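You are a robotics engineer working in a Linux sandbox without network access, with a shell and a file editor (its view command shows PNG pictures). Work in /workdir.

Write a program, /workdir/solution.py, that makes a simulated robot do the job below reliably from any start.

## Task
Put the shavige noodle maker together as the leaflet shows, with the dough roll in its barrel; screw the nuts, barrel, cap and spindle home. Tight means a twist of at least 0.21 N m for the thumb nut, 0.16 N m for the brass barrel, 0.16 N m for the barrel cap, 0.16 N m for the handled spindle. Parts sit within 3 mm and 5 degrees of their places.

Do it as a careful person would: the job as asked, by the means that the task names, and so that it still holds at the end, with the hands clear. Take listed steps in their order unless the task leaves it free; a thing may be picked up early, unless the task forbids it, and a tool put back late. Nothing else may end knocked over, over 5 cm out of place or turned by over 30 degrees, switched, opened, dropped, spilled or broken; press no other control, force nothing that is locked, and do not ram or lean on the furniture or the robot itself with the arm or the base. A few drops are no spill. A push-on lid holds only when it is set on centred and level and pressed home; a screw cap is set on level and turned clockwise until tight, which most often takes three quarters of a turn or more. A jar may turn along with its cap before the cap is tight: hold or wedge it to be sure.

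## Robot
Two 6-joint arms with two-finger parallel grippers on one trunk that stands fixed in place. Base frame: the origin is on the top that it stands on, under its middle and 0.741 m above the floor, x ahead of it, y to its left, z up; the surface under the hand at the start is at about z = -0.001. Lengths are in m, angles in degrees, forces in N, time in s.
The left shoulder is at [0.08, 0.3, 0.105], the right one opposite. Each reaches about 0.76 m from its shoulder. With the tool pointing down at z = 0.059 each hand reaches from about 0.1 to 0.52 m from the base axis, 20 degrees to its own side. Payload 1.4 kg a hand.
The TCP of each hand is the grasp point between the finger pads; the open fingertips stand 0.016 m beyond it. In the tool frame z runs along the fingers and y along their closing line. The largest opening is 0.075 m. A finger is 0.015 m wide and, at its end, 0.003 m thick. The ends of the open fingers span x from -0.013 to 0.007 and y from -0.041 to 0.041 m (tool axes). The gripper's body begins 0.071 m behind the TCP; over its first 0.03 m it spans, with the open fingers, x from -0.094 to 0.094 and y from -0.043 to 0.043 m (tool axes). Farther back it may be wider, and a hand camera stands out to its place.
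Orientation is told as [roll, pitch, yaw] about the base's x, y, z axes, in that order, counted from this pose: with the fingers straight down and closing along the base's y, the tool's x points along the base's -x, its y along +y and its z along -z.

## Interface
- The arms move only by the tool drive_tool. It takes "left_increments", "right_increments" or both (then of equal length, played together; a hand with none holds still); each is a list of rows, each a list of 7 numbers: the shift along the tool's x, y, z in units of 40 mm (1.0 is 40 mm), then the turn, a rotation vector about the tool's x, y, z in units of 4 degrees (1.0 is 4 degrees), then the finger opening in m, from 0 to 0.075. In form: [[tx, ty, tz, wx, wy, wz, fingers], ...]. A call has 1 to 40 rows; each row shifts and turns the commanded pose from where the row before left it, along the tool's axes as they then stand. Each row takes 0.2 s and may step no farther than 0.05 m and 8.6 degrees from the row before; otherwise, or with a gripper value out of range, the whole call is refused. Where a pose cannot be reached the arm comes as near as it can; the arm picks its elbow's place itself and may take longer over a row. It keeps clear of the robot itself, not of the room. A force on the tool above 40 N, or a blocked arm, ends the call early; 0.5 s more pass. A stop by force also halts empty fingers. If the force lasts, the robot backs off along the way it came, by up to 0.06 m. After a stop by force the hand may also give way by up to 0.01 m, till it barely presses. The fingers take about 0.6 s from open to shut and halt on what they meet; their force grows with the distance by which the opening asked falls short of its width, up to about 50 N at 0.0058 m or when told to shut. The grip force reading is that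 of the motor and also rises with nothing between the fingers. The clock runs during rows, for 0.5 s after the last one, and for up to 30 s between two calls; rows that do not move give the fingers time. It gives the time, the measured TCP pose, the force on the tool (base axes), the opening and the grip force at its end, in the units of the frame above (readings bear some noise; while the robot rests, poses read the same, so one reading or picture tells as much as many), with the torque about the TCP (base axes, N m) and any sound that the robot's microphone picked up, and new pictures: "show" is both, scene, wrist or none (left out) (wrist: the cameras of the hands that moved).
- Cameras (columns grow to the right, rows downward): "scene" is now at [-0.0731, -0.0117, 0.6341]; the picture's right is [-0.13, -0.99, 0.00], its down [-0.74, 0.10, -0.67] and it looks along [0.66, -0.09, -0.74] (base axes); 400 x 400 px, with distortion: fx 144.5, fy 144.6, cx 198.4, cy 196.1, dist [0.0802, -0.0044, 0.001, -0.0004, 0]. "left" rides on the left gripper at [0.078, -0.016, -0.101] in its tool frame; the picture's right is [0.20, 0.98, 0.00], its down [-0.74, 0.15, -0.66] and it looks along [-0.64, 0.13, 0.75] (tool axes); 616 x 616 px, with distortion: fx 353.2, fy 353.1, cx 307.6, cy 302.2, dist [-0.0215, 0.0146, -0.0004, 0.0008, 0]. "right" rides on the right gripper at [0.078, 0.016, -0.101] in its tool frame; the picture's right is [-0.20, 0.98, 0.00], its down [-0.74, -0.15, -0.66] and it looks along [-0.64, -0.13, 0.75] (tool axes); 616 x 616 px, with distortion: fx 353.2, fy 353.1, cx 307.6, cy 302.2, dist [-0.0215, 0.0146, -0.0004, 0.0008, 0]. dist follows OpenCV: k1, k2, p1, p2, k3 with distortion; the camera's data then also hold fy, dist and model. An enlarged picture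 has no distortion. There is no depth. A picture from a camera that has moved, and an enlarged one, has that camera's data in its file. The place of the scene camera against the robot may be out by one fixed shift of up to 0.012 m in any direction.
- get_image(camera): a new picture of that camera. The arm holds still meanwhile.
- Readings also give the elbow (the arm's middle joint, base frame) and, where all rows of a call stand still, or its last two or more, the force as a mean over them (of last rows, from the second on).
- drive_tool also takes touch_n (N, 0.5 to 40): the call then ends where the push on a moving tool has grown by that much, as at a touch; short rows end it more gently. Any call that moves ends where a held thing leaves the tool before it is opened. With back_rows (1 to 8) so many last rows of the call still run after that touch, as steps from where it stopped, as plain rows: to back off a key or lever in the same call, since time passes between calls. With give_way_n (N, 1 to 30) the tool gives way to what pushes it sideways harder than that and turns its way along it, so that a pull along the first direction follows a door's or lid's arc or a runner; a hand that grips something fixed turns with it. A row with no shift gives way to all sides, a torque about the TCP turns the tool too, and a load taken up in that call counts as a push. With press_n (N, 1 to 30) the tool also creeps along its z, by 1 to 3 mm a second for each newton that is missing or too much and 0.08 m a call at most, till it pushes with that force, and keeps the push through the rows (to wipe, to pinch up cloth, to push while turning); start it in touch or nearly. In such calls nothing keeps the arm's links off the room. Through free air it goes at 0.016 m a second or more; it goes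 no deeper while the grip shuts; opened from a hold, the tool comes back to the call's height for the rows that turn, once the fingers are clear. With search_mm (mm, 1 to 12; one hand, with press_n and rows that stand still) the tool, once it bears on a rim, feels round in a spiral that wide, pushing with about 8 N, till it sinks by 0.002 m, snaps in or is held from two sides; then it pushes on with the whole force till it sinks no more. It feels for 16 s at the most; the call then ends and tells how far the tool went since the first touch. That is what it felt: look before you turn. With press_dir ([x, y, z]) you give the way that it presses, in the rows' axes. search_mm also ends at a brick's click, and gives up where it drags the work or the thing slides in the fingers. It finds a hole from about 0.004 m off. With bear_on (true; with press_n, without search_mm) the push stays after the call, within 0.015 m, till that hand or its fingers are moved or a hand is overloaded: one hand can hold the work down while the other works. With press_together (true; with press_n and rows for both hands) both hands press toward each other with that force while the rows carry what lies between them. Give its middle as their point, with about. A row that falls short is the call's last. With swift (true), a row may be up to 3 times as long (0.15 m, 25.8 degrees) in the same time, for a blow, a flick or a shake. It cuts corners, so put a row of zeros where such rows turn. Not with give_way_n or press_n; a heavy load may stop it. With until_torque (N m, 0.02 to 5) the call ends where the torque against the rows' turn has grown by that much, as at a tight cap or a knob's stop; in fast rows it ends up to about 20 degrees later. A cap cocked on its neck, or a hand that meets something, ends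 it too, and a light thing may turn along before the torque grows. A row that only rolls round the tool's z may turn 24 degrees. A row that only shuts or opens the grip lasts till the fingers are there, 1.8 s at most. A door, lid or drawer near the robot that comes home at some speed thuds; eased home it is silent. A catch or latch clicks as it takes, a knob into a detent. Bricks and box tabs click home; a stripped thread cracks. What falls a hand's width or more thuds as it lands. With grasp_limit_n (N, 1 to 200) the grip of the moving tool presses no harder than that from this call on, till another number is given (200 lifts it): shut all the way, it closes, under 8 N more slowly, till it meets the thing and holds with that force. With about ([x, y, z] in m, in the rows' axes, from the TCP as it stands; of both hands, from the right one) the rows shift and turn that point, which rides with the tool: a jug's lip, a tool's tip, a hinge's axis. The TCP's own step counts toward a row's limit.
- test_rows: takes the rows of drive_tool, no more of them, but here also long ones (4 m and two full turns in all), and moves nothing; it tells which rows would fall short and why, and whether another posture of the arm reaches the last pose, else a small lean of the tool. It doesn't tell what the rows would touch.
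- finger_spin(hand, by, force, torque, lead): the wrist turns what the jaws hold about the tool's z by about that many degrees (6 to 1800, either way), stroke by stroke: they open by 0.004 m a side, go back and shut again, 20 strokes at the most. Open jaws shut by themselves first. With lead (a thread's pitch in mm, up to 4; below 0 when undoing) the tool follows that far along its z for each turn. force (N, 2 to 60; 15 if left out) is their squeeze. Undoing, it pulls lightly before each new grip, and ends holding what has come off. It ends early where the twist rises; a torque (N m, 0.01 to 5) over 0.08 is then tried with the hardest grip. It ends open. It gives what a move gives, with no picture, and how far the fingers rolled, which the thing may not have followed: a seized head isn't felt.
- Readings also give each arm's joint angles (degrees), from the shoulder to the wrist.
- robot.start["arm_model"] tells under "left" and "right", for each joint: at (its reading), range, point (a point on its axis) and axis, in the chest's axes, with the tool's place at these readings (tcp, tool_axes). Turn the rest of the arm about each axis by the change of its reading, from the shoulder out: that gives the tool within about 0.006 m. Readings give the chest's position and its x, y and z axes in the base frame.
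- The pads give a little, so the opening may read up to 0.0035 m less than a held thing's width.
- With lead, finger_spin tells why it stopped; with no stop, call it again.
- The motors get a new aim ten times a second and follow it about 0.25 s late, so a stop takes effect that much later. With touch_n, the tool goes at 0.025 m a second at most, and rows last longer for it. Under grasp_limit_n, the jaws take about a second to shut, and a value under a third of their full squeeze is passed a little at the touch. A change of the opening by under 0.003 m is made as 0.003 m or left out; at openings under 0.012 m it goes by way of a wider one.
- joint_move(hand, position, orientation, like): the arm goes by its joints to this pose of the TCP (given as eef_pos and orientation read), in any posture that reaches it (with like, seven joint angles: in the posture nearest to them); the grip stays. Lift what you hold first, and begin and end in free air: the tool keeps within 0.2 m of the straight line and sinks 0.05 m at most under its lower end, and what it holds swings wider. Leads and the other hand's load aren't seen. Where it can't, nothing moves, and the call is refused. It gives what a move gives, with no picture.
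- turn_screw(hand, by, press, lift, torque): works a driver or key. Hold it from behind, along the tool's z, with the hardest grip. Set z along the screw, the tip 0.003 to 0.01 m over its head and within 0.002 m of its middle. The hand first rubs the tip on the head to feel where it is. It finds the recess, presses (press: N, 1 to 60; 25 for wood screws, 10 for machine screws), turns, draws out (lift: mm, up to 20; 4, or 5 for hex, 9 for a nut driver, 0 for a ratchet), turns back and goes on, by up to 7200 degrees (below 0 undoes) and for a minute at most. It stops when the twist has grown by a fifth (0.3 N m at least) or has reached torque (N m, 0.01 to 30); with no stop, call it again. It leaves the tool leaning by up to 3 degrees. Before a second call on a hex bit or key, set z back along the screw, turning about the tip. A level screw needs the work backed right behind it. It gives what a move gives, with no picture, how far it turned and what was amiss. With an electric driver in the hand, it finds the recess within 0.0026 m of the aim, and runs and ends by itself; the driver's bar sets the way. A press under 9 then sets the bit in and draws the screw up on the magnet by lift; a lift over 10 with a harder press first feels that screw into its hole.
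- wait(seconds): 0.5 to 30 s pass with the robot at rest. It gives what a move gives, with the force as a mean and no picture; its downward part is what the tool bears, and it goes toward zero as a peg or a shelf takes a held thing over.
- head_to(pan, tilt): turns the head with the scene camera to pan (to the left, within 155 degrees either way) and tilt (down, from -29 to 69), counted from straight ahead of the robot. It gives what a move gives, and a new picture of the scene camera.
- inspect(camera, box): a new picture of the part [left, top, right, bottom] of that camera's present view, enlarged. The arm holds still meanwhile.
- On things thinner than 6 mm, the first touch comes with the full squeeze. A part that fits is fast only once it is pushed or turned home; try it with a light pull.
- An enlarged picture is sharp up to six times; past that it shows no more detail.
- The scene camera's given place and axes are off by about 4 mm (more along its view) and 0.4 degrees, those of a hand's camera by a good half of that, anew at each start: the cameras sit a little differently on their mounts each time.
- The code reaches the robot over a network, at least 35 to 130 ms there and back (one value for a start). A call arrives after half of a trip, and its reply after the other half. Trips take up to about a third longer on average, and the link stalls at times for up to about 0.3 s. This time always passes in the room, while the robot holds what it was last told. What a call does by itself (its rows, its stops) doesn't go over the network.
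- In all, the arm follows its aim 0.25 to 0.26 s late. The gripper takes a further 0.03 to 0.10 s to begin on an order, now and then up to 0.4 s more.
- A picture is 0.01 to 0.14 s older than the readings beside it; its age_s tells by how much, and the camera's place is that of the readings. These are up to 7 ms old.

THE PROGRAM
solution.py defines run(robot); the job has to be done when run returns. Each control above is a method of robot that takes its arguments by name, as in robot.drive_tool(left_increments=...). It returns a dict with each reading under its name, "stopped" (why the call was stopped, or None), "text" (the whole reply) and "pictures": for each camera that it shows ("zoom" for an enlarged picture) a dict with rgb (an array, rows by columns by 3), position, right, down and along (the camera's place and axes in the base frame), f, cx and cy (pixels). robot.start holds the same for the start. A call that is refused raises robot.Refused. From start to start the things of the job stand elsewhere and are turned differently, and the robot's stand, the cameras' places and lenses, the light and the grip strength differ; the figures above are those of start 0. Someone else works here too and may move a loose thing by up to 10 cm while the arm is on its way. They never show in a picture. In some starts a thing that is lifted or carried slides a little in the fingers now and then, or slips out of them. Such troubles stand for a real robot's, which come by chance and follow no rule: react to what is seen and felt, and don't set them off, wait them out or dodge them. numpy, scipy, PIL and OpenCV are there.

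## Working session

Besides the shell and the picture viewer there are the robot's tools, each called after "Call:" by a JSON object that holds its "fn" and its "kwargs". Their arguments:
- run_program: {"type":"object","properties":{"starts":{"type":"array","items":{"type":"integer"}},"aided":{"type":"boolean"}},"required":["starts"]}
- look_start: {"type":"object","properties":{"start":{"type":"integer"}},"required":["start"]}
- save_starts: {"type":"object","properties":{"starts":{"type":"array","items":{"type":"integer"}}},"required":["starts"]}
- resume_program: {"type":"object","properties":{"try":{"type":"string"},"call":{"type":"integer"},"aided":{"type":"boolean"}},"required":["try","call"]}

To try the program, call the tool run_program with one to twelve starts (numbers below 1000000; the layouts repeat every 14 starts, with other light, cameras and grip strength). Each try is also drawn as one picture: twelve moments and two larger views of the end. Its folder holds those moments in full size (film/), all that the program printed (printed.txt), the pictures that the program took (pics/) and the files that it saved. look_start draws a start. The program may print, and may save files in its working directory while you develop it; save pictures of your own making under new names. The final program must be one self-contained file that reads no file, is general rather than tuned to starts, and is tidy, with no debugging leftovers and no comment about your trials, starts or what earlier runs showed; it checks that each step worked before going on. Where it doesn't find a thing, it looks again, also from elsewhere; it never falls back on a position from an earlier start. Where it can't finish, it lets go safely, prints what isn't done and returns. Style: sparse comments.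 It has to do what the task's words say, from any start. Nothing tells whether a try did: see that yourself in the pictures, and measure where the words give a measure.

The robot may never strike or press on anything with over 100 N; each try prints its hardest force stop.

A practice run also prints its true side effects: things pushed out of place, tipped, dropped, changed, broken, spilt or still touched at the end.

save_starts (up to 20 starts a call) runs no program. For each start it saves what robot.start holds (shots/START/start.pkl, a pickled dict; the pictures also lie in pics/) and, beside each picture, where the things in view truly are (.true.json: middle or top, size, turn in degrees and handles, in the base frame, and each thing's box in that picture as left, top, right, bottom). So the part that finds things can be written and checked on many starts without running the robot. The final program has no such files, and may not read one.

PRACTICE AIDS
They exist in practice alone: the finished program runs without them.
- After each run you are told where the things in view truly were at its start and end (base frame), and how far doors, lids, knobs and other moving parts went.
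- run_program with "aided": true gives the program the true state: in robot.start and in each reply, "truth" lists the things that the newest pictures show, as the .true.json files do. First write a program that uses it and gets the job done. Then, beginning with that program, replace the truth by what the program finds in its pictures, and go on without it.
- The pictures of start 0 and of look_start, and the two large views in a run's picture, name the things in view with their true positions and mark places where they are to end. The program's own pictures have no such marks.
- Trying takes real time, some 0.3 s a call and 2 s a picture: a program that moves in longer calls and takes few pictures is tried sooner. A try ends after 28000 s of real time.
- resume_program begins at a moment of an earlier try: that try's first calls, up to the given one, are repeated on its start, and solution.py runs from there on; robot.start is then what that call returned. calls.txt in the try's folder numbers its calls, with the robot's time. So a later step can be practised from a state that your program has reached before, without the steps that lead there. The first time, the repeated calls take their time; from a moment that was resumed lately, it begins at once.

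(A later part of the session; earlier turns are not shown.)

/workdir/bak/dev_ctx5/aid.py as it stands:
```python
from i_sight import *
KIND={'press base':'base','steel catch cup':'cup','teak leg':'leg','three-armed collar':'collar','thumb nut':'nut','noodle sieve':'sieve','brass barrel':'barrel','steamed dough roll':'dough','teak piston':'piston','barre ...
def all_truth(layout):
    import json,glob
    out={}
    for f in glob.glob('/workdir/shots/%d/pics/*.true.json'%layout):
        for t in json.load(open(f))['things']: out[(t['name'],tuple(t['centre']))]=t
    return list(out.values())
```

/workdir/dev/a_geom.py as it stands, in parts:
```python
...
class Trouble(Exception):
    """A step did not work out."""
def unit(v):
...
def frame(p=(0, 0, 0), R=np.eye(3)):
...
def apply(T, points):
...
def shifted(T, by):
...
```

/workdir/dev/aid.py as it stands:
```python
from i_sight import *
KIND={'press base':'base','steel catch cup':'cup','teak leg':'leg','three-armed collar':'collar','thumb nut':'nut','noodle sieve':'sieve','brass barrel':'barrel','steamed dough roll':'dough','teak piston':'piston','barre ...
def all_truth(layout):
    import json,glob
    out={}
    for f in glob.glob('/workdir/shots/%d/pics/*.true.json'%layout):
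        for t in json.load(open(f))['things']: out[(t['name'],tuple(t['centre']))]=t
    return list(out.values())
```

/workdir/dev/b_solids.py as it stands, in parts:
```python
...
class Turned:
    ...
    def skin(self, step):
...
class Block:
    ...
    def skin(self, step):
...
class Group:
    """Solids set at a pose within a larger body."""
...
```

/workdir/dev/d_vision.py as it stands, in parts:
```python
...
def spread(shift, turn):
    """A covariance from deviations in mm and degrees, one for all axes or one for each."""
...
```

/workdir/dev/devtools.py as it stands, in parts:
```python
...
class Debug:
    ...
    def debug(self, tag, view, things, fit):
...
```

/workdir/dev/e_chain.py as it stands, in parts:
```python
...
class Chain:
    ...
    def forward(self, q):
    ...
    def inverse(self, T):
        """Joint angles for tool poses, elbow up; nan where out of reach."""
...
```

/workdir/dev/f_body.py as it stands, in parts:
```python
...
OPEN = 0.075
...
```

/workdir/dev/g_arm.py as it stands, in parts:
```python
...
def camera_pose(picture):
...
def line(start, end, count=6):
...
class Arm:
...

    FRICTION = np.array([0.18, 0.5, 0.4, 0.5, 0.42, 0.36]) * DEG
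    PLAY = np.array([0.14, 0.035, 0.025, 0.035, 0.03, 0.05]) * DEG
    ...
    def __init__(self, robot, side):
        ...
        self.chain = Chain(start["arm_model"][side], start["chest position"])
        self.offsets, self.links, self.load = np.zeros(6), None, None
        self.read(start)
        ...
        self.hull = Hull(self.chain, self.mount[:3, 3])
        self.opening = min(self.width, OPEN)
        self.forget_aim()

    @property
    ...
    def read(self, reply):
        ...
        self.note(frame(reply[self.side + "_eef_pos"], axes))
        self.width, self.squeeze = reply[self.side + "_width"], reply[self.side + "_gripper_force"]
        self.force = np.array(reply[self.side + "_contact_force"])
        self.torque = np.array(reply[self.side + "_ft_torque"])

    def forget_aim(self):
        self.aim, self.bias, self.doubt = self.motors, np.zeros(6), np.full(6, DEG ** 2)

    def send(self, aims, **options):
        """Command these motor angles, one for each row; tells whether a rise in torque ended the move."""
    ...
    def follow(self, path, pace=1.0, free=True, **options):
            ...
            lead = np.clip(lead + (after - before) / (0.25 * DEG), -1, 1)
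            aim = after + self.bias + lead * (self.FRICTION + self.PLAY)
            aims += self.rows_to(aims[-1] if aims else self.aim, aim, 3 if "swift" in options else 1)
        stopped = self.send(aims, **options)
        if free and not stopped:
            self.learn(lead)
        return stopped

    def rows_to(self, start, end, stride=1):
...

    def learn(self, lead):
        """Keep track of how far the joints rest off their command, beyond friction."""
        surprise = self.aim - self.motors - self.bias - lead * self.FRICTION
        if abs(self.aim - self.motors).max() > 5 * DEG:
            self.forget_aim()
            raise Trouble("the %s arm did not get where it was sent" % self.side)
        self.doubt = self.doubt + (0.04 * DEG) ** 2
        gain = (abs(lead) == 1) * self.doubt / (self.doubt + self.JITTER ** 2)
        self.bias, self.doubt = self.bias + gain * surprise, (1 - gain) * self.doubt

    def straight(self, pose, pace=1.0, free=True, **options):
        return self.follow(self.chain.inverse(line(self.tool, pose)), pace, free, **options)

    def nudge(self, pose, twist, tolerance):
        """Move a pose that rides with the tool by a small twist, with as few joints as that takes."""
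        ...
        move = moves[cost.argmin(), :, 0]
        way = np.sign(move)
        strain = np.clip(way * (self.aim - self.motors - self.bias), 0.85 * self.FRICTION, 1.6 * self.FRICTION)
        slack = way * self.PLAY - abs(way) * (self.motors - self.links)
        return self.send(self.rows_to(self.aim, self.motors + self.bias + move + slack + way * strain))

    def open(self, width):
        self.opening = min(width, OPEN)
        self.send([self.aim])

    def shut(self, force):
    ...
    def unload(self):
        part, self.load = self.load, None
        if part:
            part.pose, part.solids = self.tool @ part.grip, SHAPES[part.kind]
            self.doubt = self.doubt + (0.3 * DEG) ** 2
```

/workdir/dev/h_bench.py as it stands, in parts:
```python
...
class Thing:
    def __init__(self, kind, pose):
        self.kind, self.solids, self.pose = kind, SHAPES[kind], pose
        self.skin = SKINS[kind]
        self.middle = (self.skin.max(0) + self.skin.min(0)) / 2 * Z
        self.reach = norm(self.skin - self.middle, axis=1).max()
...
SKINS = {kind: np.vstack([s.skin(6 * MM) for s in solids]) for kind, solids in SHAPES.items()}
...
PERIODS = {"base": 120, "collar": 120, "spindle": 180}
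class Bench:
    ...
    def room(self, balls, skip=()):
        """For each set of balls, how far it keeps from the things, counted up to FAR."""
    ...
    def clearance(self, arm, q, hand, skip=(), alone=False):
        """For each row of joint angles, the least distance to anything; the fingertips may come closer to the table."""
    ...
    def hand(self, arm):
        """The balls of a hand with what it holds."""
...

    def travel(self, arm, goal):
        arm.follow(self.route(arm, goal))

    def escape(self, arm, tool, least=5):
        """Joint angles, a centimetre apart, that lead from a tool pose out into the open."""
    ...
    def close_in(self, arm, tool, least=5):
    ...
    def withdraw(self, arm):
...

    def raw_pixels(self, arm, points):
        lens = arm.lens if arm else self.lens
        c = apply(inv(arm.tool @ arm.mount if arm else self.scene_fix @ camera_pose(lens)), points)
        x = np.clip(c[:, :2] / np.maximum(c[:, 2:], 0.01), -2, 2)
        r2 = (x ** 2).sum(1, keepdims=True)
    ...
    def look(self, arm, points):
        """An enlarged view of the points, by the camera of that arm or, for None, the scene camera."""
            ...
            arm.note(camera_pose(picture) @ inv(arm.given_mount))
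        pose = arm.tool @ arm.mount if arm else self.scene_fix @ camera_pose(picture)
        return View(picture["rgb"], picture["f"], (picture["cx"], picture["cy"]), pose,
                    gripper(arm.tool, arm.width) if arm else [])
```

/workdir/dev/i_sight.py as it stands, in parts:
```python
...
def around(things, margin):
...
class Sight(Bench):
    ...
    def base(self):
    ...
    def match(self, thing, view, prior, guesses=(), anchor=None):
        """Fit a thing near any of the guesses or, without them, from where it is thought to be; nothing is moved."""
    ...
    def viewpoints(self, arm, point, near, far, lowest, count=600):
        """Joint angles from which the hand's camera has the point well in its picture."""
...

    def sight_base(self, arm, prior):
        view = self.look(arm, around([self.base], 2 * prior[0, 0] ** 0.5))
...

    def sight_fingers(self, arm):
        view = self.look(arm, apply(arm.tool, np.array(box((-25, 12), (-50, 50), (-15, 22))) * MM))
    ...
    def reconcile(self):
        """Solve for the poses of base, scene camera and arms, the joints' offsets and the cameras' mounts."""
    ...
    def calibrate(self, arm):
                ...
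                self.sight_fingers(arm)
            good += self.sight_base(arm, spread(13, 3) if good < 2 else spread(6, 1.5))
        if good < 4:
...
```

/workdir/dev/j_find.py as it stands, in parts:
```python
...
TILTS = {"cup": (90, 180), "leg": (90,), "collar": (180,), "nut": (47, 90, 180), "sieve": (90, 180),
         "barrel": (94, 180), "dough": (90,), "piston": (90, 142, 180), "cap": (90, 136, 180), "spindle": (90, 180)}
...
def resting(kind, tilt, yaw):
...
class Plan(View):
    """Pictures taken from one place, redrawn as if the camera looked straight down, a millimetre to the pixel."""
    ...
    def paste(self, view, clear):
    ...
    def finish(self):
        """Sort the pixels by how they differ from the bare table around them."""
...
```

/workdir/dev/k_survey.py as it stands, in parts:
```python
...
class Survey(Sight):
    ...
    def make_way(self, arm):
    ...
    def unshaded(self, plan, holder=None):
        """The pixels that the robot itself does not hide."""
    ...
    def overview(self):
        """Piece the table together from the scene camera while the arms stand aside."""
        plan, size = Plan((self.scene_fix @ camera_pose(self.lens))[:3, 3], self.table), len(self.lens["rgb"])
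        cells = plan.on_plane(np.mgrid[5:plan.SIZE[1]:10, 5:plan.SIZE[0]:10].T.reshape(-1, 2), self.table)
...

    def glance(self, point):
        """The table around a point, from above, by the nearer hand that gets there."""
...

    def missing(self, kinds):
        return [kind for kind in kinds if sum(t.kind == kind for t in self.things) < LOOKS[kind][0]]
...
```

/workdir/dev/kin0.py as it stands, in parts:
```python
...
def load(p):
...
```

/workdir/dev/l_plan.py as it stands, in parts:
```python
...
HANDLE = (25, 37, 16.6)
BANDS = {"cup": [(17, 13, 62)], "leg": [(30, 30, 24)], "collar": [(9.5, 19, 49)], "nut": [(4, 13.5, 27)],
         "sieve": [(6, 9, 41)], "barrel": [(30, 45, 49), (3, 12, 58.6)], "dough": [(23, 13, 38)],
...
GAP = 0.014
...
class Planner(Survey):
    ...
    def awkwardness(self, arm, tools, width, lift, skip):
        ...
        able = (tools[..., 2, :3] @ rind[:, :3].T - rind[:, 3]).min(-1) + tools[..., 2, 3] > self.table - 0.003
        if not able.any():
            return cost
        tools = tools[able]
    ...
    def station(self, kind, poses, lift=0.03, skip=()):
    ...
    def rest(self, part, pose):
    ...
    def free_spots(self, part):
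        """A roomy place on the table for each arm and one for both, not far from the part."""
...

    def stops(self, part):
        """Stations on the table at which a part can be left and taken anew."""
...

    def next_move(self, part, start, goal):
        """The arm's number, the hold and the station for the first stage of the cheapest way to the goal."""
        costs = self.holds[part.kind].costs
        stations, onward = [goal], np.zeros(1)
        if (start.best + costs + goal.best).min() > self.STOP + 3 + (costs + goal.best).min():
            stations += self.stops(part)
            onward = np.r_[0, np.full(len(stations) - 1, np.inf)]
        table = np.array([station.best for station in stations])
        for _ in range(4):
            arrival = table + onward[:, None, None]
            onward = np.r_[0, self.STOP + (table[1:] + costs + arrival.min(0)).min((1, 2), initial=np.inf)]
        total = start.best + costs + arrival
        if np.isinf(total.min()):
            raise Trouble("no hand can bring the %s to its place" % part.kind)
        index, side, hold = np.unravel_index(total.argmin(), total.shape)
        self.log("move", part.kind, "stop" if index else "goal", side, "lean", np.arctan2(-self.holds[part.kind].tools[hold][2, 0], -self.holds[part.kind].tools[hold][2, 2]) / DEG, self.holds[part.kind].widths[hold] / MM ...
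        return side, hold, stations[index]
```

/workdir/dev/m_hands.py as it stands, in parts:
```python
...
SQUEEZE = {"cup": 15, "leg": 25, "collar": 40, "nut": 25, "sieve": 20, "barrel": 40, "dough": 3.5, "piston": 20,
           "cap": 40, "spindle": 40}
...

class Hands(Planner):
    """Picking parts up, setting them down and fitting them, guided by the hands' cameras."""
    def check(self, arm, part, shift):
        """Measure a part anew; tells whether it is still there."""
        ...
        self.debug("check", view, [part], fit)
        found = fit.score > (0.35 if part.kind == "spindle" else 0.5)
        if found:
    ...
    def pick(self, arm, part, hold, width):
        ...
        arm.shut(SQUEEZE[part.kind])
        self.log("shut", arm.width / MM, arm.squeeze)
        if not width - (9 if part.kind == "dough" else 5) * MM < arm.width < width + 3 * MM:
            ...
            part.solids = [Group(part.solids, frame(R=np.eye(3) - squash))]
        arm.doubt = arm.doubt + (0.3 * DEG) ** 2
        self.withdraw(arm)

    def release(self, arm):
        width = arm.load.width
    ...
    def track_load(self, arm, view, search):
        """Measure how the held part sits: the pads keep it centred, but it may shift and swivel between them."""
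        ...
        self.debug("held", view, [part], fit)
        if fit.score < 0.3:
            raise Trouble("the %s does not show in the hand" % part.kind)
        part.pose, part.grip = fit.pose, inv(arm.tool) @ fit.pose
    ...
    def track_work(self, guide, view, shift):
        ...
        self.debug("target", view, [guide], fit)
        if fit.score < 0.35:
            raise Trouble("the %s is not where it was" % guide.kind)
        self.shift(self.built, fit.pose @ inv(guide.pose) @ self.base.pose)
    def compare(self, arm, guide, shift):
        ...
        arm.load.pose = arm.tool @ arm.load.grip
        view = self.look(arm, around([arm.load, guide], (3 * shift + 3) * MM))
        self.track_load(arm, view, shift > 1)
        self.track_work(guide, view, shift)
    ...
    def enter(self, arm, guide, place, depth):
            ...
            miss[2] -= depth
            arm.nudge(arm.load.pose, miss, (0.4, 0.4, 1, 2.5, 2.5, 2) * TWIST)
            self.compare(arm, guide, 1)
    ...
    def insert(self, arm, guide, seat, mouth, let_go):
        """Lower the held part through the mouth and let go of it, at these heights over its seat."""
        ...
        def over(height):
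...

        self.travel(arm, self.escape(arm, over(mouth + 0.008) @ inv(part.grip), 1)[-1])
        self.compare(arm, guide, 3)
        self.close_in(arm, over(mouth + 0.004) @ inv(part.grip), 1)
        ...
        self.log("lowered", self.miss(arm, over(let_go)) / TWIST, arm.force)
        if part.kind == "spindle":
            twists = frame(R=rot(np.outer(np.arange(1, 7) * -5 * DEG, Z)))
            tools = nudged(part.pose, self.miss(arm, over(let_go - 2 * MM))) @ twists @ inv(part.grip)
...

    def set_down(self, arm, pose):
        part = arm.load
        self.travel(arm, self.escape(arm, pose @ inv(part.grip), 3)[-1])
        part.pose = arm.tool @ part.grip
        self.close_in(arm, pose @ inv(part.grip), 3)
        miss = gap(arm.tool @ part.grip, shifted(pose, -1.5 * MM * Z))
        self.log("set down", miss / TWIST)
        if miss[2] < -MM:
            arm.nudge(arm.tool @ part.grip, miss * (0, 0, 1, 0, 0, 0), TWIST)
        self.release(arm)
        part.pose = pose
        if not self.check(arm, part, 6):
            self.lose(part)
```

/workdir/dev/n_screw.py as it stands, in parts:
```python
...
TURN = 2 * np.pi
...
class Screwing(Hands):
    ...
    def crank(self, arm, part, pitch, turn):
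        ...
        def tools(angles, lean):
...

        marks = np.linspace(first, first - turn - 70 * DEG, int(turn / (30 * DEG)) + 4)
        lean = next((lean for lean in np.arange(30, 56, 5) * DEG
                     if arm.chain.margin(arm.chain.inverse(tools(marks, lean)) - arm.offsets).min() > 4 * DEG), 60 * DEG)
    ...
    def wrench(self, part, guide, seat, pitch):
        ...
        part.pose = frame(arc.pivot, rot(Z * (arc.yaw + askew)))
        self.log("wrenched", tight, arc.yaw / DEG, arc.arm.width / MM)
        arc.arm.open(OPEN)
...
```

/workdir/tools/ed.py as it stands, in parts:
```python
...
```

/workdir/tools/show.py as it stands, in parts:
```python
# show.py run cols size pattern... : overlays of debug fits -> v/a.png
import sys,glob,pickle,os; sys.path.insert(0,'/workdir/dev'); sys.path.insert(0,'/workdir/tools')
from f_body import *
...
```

```bash
cd /workdir
grep joint_move runs/035_start10/calls.log; grep -B1 joint_move runs/035_start10/calls.log | cut -c1-80; python - <<'EOF'
import pickle
s=pickle.load(open('/workdir/shots/0/start.pkl','rb')); print([k for k in s])
import sys; sys.path.insert(0,'/workdir/tools')
from ed import *
sub('g_arm.py','''    FRICTION = np.array([0.18, 0.5, 0.4, 0.5, 0.42, 0.36]) * DEG''','''    FRICTION = np.array([0.24, 0.55, 0.45, 0.55, 0.45, 0.36]) * DEG''')
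sub('g_arm.py','''        self.opening = min(self.width, OPEN)
        self.forget_aim()
''','''        self.opening, self.aim, self.adrift = min(self.width, OPEN), self.motors, True
        self.friction, self.bias = self.FRICTION, np.zeros(6)
''')
sub('g_arm.py','''        self.width, self.squeeze = reply[self.side + "_width"], reply[self.side + "_gripper_force"]
''','''        self.width, self.angles = reply[self.side + "_width"], reply[self.side + "_joint angles"]
''')
between('g_arm.py','    def forget_aim','    def send','''    def regain_aim(self):
        """A stop leaves the commanded pose unknown; a joint move on the spot sets it anew."""
        pose = inv(self.chain.stand) @ self.chain.forward(self.motors)
        angles = Rotation.from_matrix(pose[:3, :3] @ DOWN).as_euler("xyz", degrees=True)
        try:
            reply = self.robot.joint_move(hand=self.side, position=pose[:3, 3].tolist(), orientation=angles.tolist(),
                                          like=list(self.angles))
        except self.robot.Refused:
            return
        self.aim, self.adrift = self.motors, bool(reply["stopped"])
        self.read(reply)

''')
sub('g_arm.py','''                self.forget_aim()
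                if "torque''','''                self.aim, self.adrift = self.motors, True
                if "torque''')
sub('g_arm.py','lead * (self.FRICTION + self.PLAY)','lead * (self.friction + self.PLAY)')
sub('g_arm.py','''        if free and not stopped:
            self.learn(lead)
        return stopped
''','''        if free and abs(self.aim - self.motors).max() > 6 * DEG:
            self.aim, self.adrift = self.motors, True
            raise Trouble("the %s arm did not get where it was sent" % self.side)
        if free and pace < 0.6:
            self.learn(lead)
        return stopped
''')
between('g_arm.py','    def learn','    def straight','''    def learn(self, lead):
        """Keep track of how far friction and a load hold the joints off their command."""
        surprise = (abs(lead) == 1) * (self.aim - self.motors - self.bias - lead * self.friction)
        self.friction = np.clip(self.friction + 0.08 * lead * surprise, 0.5 * self.FRICTION, 1.6 * self.FRICTION)
        if self.load:
            self.bias = self.bias + 0.3 * surprise

''')
between('g_arm.py','        way = np.sign(move)','    def open','''        way = np.sign(move)
        strain = np.clip(way * (self.aim - self.motors - self.bias), 0.85 * self.friction,
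                         (5 if free else 1.6) * self.friction)
        slack = way * self.PLAY - abs(way) * (self.motors - self.links)
        self.send(self.rows_to(self.aim, self.motors + self.bias + move + slack + way * strain))
        if free:
            self.learn(way)

''')
sub('g_arm.py','def nudge(self, pose, twist, tolerance):','def nudge(self, pose, twist, tolerance, free=True):')
sub('g_arm.py','''        part, self.load = self.load, None
        if part:
            part.pose, part.solids = self.tool @ part.grip, SHAPES[part.kind]
            self.doubt = self.doubt + (0.3 * DEG) ** 2''','''        part, self.load, self.bias = self.load, None, np.zeros(6)
        if part:
            part.pose, part.solids = self.tool @ part.grip, SHAPES[part.kind]''')
sub('h_bench.py','''    def travel(self, arm, goal):
''','''    def travel(self, arm, goal):
        if arm.adrift:
            arm.regain_aim()
''')
sub('m_hands.py','''        arm.doubt = arm.doubt + (0.3 * DEG) ** 2
''','')
sub('m_hands.py','arm.width / MM, arm.squeeze)','arm.width / MM)')
EOF
```

```text
504 874.0 joint_move {'hand': 'right', 'position': [0.1978989355015851, -0.6155972844144678, 0.1945993097424632], 'orientation': [0.9000000000000077, -28.799999999999976, -71.2]} None 
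503 873.2 drive_tool {'right_increments': 1} None 
504 874.0 joint_move {'hand': 'right', 'position': [0.1978989355015851, -0.61559
['stopped', 'text', 'time', 'left_eef_pos', 'left_orientation', 'left_contact_force', 'left_ft_torque', 'left_width', 'left_gripper_force', 'left_joint angles', 'left_elbow', 'right_eef_pos', 'right_orientation', 'right_contact_force', 'right_ft_torque', 'right_width', 'right_gripper_force', 'right_joint angles', 'right_elbow', 'chest position', 'chest axes', 'head pan, tilt', 'pictures', 'arm_model']
```

```bash
cd /workdir && grep -h "left the tool" -B3 -A2 runs/*/calls.log | cut -c1-260 | head -30; grep -h "stopped" runs/*/calls.log | sed 's/.*stopped/stopped/' | sed 's/row [0-9]*//' | cut -c1-150 | sort | uniq -c | sort -rn | head -20
```

```text
187 320.1 drive_tool {'right_increments': 12, 'swift': True} None 
188 320.1 get_image {'camera': 'right'} None taken
189 322.1 drive_tool {'right_increments': 1, 'grasp_limit_n': 15} None 
190 331.3 drive_tool {'right_increments': 30, 'until_torque': 0.25} stopped in row 25 (right hand): the held thing left the tool; the commanded pose is now the measured one stopped in row 25 (right hand): the held thing left the tool; the commanded pose is now
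191 331.3 get_image {'camera': 'right'} None taken
192 332.5 drive_tool {'right_increments': 1} None 
--
387 560.1 drive_tool {'right_increments': 1} None 
388 561.6 drive_tool {'right_increments': 1, 'grasp_limit_n': 40} None 
389 563.3 drive_tool {'right_increments': 5} None 
390 566.5 drive_tool {'right_increments': 11} stopped in row 7 (right hand): the held thing left the tool; the commanded pose is now the measured one heard: thud | stopped in row 7 (right hand): the held thing left the tool; the commanded pose is now the measu
391 566.5 inspect {'camera': 'right', 'box': [142, 0, 616, 474]} None 1.29 times; it has an f, cx and cy of its own
392 569.0 drive_tool {'right_increments': 7} None 
      9 stopped in  (right hand): the torque grew by the amount asked; the commanded pose is now the measured one
      2 stopped in  (right hand): the held thing left the tool; the commanded pose is now the measured one
      1 stopped: the jaws are shut, and hold nothing
      1 stopped: the grip shut on nothing
      1 stopped: the force on the tool passed its limit at 40 N (the readings are from after the stop); the commanded pose is now the measured one | fingers r
```

```bash
cd /workdir && cat dev/offl.py tools/worlds.py; cat > tools/tumble.py <<'EOF'
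# which tumbled poses can the planner bring to the goal?
import sys,traceback; sys.path.insert(0,'/workdir/dev')
from offl import *
l=int(sys.argv[1]); s=world(Job,l)
for k,st in enumerate(STEPS):
    kind,guide,*sz=st; height,mouth,let_go,pitch=np.multiply(sz,MM)
    part=next(t for t in s.things if t.kind==kind and t not in s.built)
    n=sum(t.kind==kind for t in s.built)
    seat=s.base.pose@shifted(STUDS[n] if LOOKS[kind][0]>1 else np.eye(4),Z*height)
    if n==0 and (len(sys.argv)<3 or kind in sys.argv):
        goal=s.goal(kind,seat,mouth,let_go); c=part.centre*(1,1,0)+Z*s.table
        for tl in TILTS[kind]:
            out=[]
            for yaw in (0,90,180,270)[:4 if tl<180 else 1]:
                p=resting(kind,tl,yaw); part.pose=shifted(p,c-apply(p,part.middle)*(1,1,0)); t=time.time()
                s.log=lambda *a: out.append('%s l%d w%d c%.0f+%.0f+%.0f+%.0f %.0fs'%(a[2],a[5],a[6],*a[8:12],time.time()-t))
                try: s.next_move(part,s.rest(part,part.pose),goal)
                except Trouble: out.append('NONE(start %.0f)'%s.rest(part,part.pose).best.min())
            print(kind,tl,' | '.join(out),flush=True)
    part.pose=seat; s.built.append(part)
EOF
export OMP_NUM_THREADS=1; python tools/tumble.py 0 > /tmp/t0.txt 2>&1 & python tools/tumble.py 10; wait; echo; cat /tmp/t0.txt
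```

```text
import importlib, glob, os
globals().update(vars(importlib.import_module(sorted(os.path.basename(f)[:-3] for f in glob.glob('/workdir/dev/?_*.py'))[-1])))
from devtools import *
from fake import Fake
from aid import KIND, all_truth
def plan(l):
    d=glob.glob('/workdir/runs/03[01]_start%d'%l)[0]; f,c,p,v=pickle.load(open(d+'/over.pkl','rb')); P=Plan(p[:3,3],-.004); P.rgb=cv2.imread(d+'/over.png')[...,::-1].copy()
    P.valid=np.unpackbits(v).reshape(800,2000)>0
    return P.finish()
class Quiet:
    def log(s,*a): pass
    debug=debug_plan=save=log
def world(Cls,l):
    s=type('W',(Quiet,Cls),{})(Fake(l)); th,s.clutter,s.corner,s.table=pickle.load(open('/workdir/v/world%d.pkl'%l,'rb'))
    s.things=[Thing(k,T) for k,T in th]; s.built=[t for t in s.things if t.kind=='base']
    s.base.pose=frame(s.base.pose[:3,3],rot(Z*heading(s.base.pose[:3,0])))
    d=glob.glob('/workdir/runs/03[01]_start%d'%l)[0]; f,c,p,v=pickle.load(open(d+'/over.pkl','rb')); s.plan=Plan(p[:3,3],-.004); s.plan.valid=np.unpackbits(v).reshape(800,2000)>0
    for a in s.arms: a.follow([np.array([-128,32,38,80,90,0])*DEG])
    return s
import sys; sys.path.insert(0,'/workdir/dev')
from offl import *
cv2.setNumThreads(1)
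class S(Quiet,Survey): pass
for l in map(int,sys.argv[1:]):
    s=S(Fake(l)); s.plan=plan(l); s.take_stock(s.plan,LOOKS); t=time.time(); s.map_clutter()
    print(l,'missing',s.missing(LOOKS),'table %.1f'%(s.table/MM),'%.1fs'%(time.time()-t), 'room',[(t.kind,round(r/MM)) for t in s.things[2:] if (r:=s.room(np.insert(apply(t.pose,t.skin),3,0,1)[None],s.things)[0])<.012])
    pickle.dump(([(t.kind,t.pose) for t in s.things],s.clutter,s.corner,s.table),open('/workdir/v/world%d.pkl'%l,'wb'))
    h=((s.clutter<0)*np.arange(1,41)).max(2); h=cv2.resize(np.uint8(h),(2000,800),interpolation=0)
    im=s.plan.rgb[...,::-1].copy(); im[...,2]=np.where(h>0,np.clip(120+h*4.,0,255),im[...,2]); cv2.imwrite('/tmp/cl%d.png'%l,cv2.resize(im[:,:1750],None,fx=.5,fy=.5,interpolation=3))
cup 90 goal l52 w62 c3+0+9+0 0s | goal l-45 w62 c2+0+13+0 2s | goal l45 w62 c4+0+6+0 0s | stop l82 w62 c0+0+1+28 2s
cup 180 stop l142 w62 c2+0+11+31 2s
leg 90 stop l105 w24 c2+0+1+17 1s | stop l97 w24 c2+0+1+21 1s | goal l-52 w24 c3+0+6+0 0s | goal l-52 w24 c3+0+6+0 0s
collar 180 NONE(start inf)
nut 47 goal l37 w27 c1+0+1+0 0s | goal l45 w27 c0+0+2+0 0s | goal l-29 w27 c1+0+2+0 0s | goal l-22 w27 c1+0+2+0 0s
nut 90 goal l75 w27 c2+0+6+0 0s | goal l82 w27 c1+0+11+0 0s | goal l59 w27 c3+0+3+0 0s | goal l-45 w27 c3+0+4+0 0s
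nut 180 NONE(start 1)
sieve 90 stop l97 w41 c0+0+1+17 5s | goal l-45 w41 c3+1+5+0 0s | goal l52 w41 c3+1+4+0 0s | goal l75 w41 c1+1+8+0 0s
sieve 180 stop l142 w41 c9+0+7+19 5s
barrel 94 goal l75 w49 c3+0+6+0 0s | stop l-97 w49 c0+0+1+15 12s | goal l-45 w49 c4+0+4+0 0s | goal l75 w49 c2+0+6+0 0s
barrel 180 stop l-135 w58 c2+3+3+15 12s
dough 90 stop l97 w38 c1+0+1+18 5s | goal l59 w38 c2+0+6+0 0s | stop l-89 w38 c1+0+1+18 5s | stop l-97 w38 c1+0+1+18 5s
piston 90 goal l67 w14 c2+0+6+0 0s | goal l-45 w41 c2+3+10+0 0s | goal l52 w14 c3+0+4+0 0s | stop l89 w14 c0+0+1+17 8s
piston 142 stop l119 w41 c2+3+2+17 8s | stop l-112 w41 c1+3+1+17 8s | stop l-119 w41 c1+3+2+17 8s | stop l135 w41 c1+3+3+19 8s
piston 180 stop l-127 w41 c6+3+2+17 8s
cap 90 goal l82 w58 c1+0+6+0 0s | goal l-45 w58 c3+0+4+0 0s | goal l-45 w58 c3+0+4+0 0s | goal l75 w58 c3+0+5+0 0s
cap 136 stop l127 w58 c1+0+1+16 7s | stop l-105 w58 c2+0+1+15 7s | stop l-105 w58 c2+0+1+15 7s | stop l127 w58 c1+0+1+16 7s
cap 180 stop l-127 w58 c3+0+3+15 7s
spindle 90 stop l112 w12 c3+3+1+26 9s | stop l-127 w16 c1+3+0+26 9s | stop l-37 w16 c1+3+0+26 9s | stop l-30 w16 c2+3+1+26 8s
spindle 180 stop l-119 w12 c5+3+2+26 9s

cup 90 stop l97 w62 c0+0+2+19 5s | stop l97 w62 c1+0+2+19 5s | goal l-45 w62 c3+0+9+0 0s | goal l-37 w62 c5+0+6+0 0s
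cup 180 stop l142 w62 c3+0+5+19 5s
leg 90 stop l89 w24 c1+0+0+19 1s | goal l-45 w24 c3+0+9+0 0s | stop l-89 w24 c1+0+0+19 1s | goal l-52 w24 c2+0+8+0 0s
collar 180 NONE(start inf)
nut 47 goal l29 w27 c2+0+2+0 0s | goal l52 w27 c1+0+3+0 0s | goal l29 w27 c2+0+1+0 0s | goal l37 w27 c0+0+2+0 0s
nut 90 goal l67 w27 c2+0+5+0 0s | goal l-45 w27 c3+0+4+0 0s | goal l67 w27 c2+0+4+0 0s | goal l75 w27 c1+0+6+0 0s
nut 180 NONE(start 0)
sieve 90 goal l82 w41 c0+1+7+0 0s | goal l59 w41 c2+2+4+0 0s | goal l-45 w41 c2+1+5+0 0s | goal l75 w41 c1+1+6+0 0s
sieve 180 stop l142 w41 c9+0+5+18 5s
barrel 94 stop l105 w49 c1+0+0+16 11s | goal l75 w49 c2+0+5+0 0s | goal l-45 w49 c3+0+4+0 0s | goal l75 w49 c3+0+5+0 0s
barrel 180 stop l-112 w58 c4+3+1+16 11s
dough 90 stop l105 w38 c1+0+0+19 4s | goal l75 w38 c3+0+7+0 0s | goal l-45 w38 c3+0+7+0 0s | goal l75 w38 c3+0+7+0 0s
piston 90 goal l82 w41 c1+3+11+0 0s | goal l52 w14 c3+0+4+0 0s | goal l-45 w41 c2+3+10+0 0s | goal l52 w14 c3+0+4+0 0s
piston 142 stop l135 w41 c1+3+3+20 8s | stop l112 w41 c2+3+2+18 8s | stop l-105 w41 c1+3+1+18 8s | stop l112 w41 c2+3+2+18 9s
piston 180 stop l142 w41 c3+3+5+20 9s
cap 90 goal l67 w58 c1+0+4+0 0s | goal l67 w58 c1+0+4+0 0s | goal l82 w58 c3+0+6+0 0s | goal l-75 w58 c2+0+8+0 0s
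cap 136 goal l97 w58 c4+0+8+0 0s | goal l97 w58 c5+0+8+0 0s | stop l127 w58 c2+0+1+16 9s | stop l-112 w58 c2+0+3+16 9s
cap 180 stop l142 w58 c3+0+3+16 9s
spindle 90 goal l75 w12 c7+3+12+0 8s | goal l67 w12 c1+3+9+0 0s | goal l97 w12 c14+3+10+0 9s | goal l67 w12 c1+3+9+0 0s
spindle 180 NONE(start 0)
```

```bash
cd /workdir && python - <<'EOF'
import sys; sys.path.insert(0,'/workdir/tools')
from ed import *
# bench
sub('h_bench.py','''        self.skin = SKINS[kind]
''','''        self.skin, self.sure = SKINS[kind], True
''')
sub('h_bench.py','''    def raw_pixels(self, arm, points):
        lens = arm.lens if arm else self.lens
        c = apply(inv(arm.tool @ arm.mount if arm else self.scene_fix @ camera_pose(lens)), points)
''','''    def camera(self, arm):
        return arm.tool @ arm.mount if arm else self.scene_fix @ camera_pose(self.lens)

    def raw_pixels(self, arm, points):
        lens, c = arm.lens if arm else self.lens, apply(inv(self.camera(arm)), points)
''')
sub('h_bench.py','''        pose = arm.tool @ arm.mount if arm else self.scene_fix @ camera_pose(picture)
''','''        pose = self.camera(arm) if arm else self.scene_fix @ camera_pose(picture)
''')
# sight
between('i_sight.py','    def sight_base','    def sight_fingers','''    def sight_base(self, arm, view, prior):
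        fit = self.match(self.base, view, prior, [self.base.pose])
        self.debug("base", view, [self.base], fit)
        if fit.score < 0.5 or fit.seen < 0.4:
            return False
        scatter = inv(fit.info + inv(spread(30, 10))) + spread(0.4, 0.15)
        self.sightings.append((arm, arm.links + arm.sag if arm else None, inv(self.camera(arm)) @ fit.pose,
                               inv(np.linalg.cholesky(scatter))))
        self.reconcile()
        return True

''')
between('i_sight.py','            good += self.sight_base',None,'''            shift = 13 if good < 2 else 6
            good += self.sight_base(arm, self.look(arm, around([self.base], 2 * shift * MM)), spread(shift, shift / 4))
        arm.ready = good >= 4
        self.log(arm.side, "offsets", arm.offsets / DEG, "mount", gap(arm.given_mount, arm.mount)[:3] / MM)
''')
sub('g_arm.py','self.offsets, self.links, self.load = np.zeros(6), None, None','self.offsets, self.links, self.load, self.ready = np.zeros(6), None, None, True')
sub('k_survey.py','Plan((self.scene_fix @ camera_pose(self.lens))[:3, 3], self.table)','Plan(self.camera(None)[:3, 3], self.table)')
between('k_survey.py','    def glance','    def missing','''    def hover(self, point, slant):
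        """Bring the nearer hand that gets there to where it sees the point from about that far off the vertical."""
        for arm in sorted(self.arms, key=lambda a: (not a.ready, norm(a.chain.points[0] - point))):
            self.make_way(arm)
            arm.opening = OPEN
            choices = self.viewpoints(arm, point, 0.24 - 0.08 * slant, 0.42 - 0.15 * slant, 0.12)
            if len(choices):
                eyes = (arm.chain.forward(choices) @ arm.mount)[:, :3, 3]
                self.travel(arm, choices[abs(np.arccos(unit(eyes - point)[:, 2]) - slant).argmin()])
                return arm
        return None

    def glance(self, point):
        """The table around a point, from above."""
        arm = self.hover(point, 0)
        if not arm:
            return None
        view = self.look(arm, point + np.array(box((-0.17, 0.17), (-0.17, 0.17), (0,))))
        plan = Plan(view.pose[:3, 3], self.table)
        plan.paste(view, self.unshaded(plan, arm))
        return plan.finish()

''')
# planner
sub('l_plan.py','''        if not able.any():
            return cost''','''        if not (arm.ready and able.any()):
            return cost''')
between('l_plan.py','    def stops','    def next_move','''    def stops(self, part, tilts):
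        """Stations on the table at which a part can be left and taken anew."""
        poses = [resting(part.kind, tilt, yaw) for tilt in tilts
                 for yaw in range(0, 360 if tilt % 180 else PERIODS.get(part.kind, 1), 20)]
        return [self.rest(part, shifted(pose, spot - apply(pose, part.middle) * (1, 1, 0)))
                for spot in self.free_spots(part) for pose in poses]

''')
between('l_plan.py','    def next_move',None,'''    def next_move(self, part, start, goal):
        """The arm's number, the hold and the station for the first stage of the cheapest way to the goal."""
        costs, stations = self.holds[part.kind].costs, [goal]
        firm = [0] * (part.kind != "spindle") + [t for t in TILTS[part.kind] if abs(t - 90) < 9]
        for tilts, enough in (([], self.STOP + 3 + (costs + goal.best).min()), (firm, np.inf), ([100], np.inf)):
            stations += self.stops(part, tilts) if tilts else []
            table = np.array([station.best for station in stations])
            onward = np.r_[0, np.full(len(stations) - 1, np.inf)]
            for _ in range(4):
                arrival = table + onward[:, None, None]
                onward = np.r_[0, self.STOP + (table[1:] + costs + arrival.min(0)).min((1, 2), initial=np.inf)]
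            total = start.best + costs + arrival
            if total.min() < enough:
                index, side, hold = np.unravel_index(total.argmin(), total.shape)
                self.log("move", part.kind, "stop" if index else "goal", side, "lean", np.arctan2(-self.holds[part.kind].tools[hold][2, 0], -self.holds[part.kind].tools[hold][2, 2]) / DEG, self.holds[part.kind].widths[hold] / MM, "cost", start.best[side, hold], costs[hold], table[index, side, hold], onward[index])
                return side, hold, stations[index]
        raise Trouble("no hand can bring the %s to its place" % part.kind)
''')
sub('l_plan.py','"collar": [(9.5, 19, 49)]','"collar": [(10.5, 19, 49)]')
# hands
between('m_hands.py','        found = fit.score >','    def release','''        part.sure = fit.score > (0.35 if part.kind == "spindle" else 0.5)
        if part.sure:
            part.pose = fit.pose
        return part.sure

    def pick(self, arm, part, number):
        hold, width = self.holds[part.kind].tools[number], self.holds[part.kind].widths[number]
        self.make_way(arm)
        arm.opening = min(width + GAP, OPEN)
        self.shunned.append(part.pose @ hold)
        self.travel(arm, self.escape(arm, part.pose @ hold)[-1])
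        if not self.check(arm, part, 6):
            raise Trouble("the %s is not where it was" % part.kind)
        if self.clearance(arm, arm.chain.inverse(part.pose @ hold)[None], self.hand(arm), [part]) < -MM:
            raise Trouble("no room to take the %s that way" % part.kind)
        self.close_in(arm, part.pose @ hold)
        self.check(arm, part, 2)
        for _ in range(4):
            miss = gap(arm.tool, part.pose @ hold)
            self.log("miss", miss / TWIST)
            if norm(miss[:3] / (1.5, 1.5, 1)) < MM:
                break
            arm.nudge(arm.tool, miss, (0.9, 0.9, 0.6, 1.5, 1.5, 1.5) * TWIST)
        part.sure = False
        arm.shut(SQUEEZE[part.kind])
        self.log("shut", arm.width / MM)
        if not grips(arm, part, width):
            raise Trouble("the fingers did not close on the %s" % part.kind)
        arm.load, part.hold, part.width, part.anchor, part.grip = part, number, width, inv(hold), inv(hold)
        if part.kind == "dough":
            squash = np.outer(hold[:3, 1], hold[:3, 1]) * (1 - (arm.width + 1.8 * MM) / width)
            part.solids = [Group(part.solids, frame(R=np.eye(3) - squash))]
        self.withdraw(arm)

''')
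sub('m_hands.py','''class Hands(Planner):''','''def grips(arm, part, width):
    return width - (9 if part.kind == "dough" else 5) * MM < arm.width < width + 3 * MM


class Hands(Planner):''')
sub('m_hands.py','''        view = self.look(arm, around([arm.load, guide], (3 * shift + 3) * MM))
''','''        view = self.look(arm, around([arm.load, guide], (3 * shift + 3) * MM))
''')
sub('m_hands.py','''        if fit.score < 0.3:
            raise Trouble("the %s does not show in the hand" % part.kind)''','''        if fit.score < 0.3 or not grips(arm, part, part.width):
            raise Trouble("the %s does not show in the hand" % part.kind)''')
sub('m_hands.py','''        if fit.score < 0.35:
            raise Trouble("the %s is not where it was" % guide.kind)''','''        self.base.sure = fit.score > 0.35
        if not self.base.sure:
            raise Trouble("the %s is not where it was" % guide.kind)''')
sub('m_hands.py','(0.4, 0.4, 1, 2.5, 2.5, 2) * TWIST)','(0.4, 0.4, 1, 2.5, 2.5, 2) * TWIST, False)')
sub('m_hands.py','''        self.travel(arm, self.escape(arm, over(mouth + 0.008) @ inv(part.grip), 1)[-1])
''','''        self.shunned.append(over(let_go + 3 * MM) @ inv(part.grip))
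        self.travel(arm, self.escape(arm, over(mouth + 0.008) @ inv(part.grip), 1)[-1])
''')
sub('m_hands.py','''        if part.kind == "spindle":
            twists''','''        for _ in range(3 * (part.kind == "dough")):
            miss = self.miss(arm, over(let_go))
            if norm(miss[:2]) > MM:
                arm.nudge(part.pose, miss, (0.5, 0.5, 2, 1.2, 1.2, 20) * TWIST)
        if part.kind == "spindle":
            twists''')
between('m_hands.py','    def set_down',None,'''    def set_down(self, arm, pose):
        """Put the held part on the table, making up for its swivel in the fingers as far as there is room."""
        part = arm.load
        self.shunned.append(pose @ inv(part.anchor))
        self.travel(arm, self.escape(arm, pose @ inv(part.anchor), 4)[-1])
        part.pose = arm.tool @ part.grip
        self.track_load(arm, self.look(arm, around([part], 0.012)), True)
        poses = line(pose @ inv(part.anchor) @ part.grip, pose, 6)[::-1]
        poses[:, 2, 3] = self.table - (poses[:, 2, :3] @ part.skin.T).min(1)
        q = arm.chain.inverse(poses @ inv(part.grip))
        best = poses[np.minimum(self.clearance(arm, q, arm.hull.hand(arm.width), [part]), MM).argmax()]
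        self.close_in(arm, best @ inv(part.grip), 3)
        miss = gap(arm.tool @ part.grip, shifted(best, -1.5 * MM * Z))
        self.log("set down", miss / TWIST)
        if miss[2] < -MM:
            arm.nudge(arm.tool @ part.grip, miss * (0, 0, 1, 0, 0, 0), TWIST, False)
        self.release(arm)
        part.pose = pose
        self.check(arm, part, 6)
''')
EOF
```

```text
(no output)
```

```bash
cd /workdir && python - <<'EOF'
import sys; sys.path.insert(0,'/workdir/tools')
from ed import *
sub('n_screw.py','''        marks = np.linspace(first, first - turn - 70 * DEG, int(turn / (30 * DEG)) + 4)
''','''        marks = first - turn - 70 * DEG + np.r_[1980:150:-30, 150:-1:-12.5] * DEG
        marks = np.r_[first, marks[marks < first - 25 * DEG]]
''')
sub('n_screw.py','''            elif height > 0.3 * pitch or attempt % 2 == 0:
                self.crank(arm, part, pitch, max(height / pitch * TURN, 70 * DEG))''','''            elif height > 3 * MM or attempt % 2 == 0:
                self.crank(arm, part, pitch, max(height / pitch * TURN, 110 * DEG))''')
sub('n_screw.py','for attempt in range(6):\n            seat','for attempt in range(7):\n            seat')
EOF
python tools/dry.py 10 && cp tools/sol_dev.py solution.py
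```

```text
10 spin R l37 | [ 25. -47.  33.  33.  16.] cpu 30s sim 704s calls 441
```

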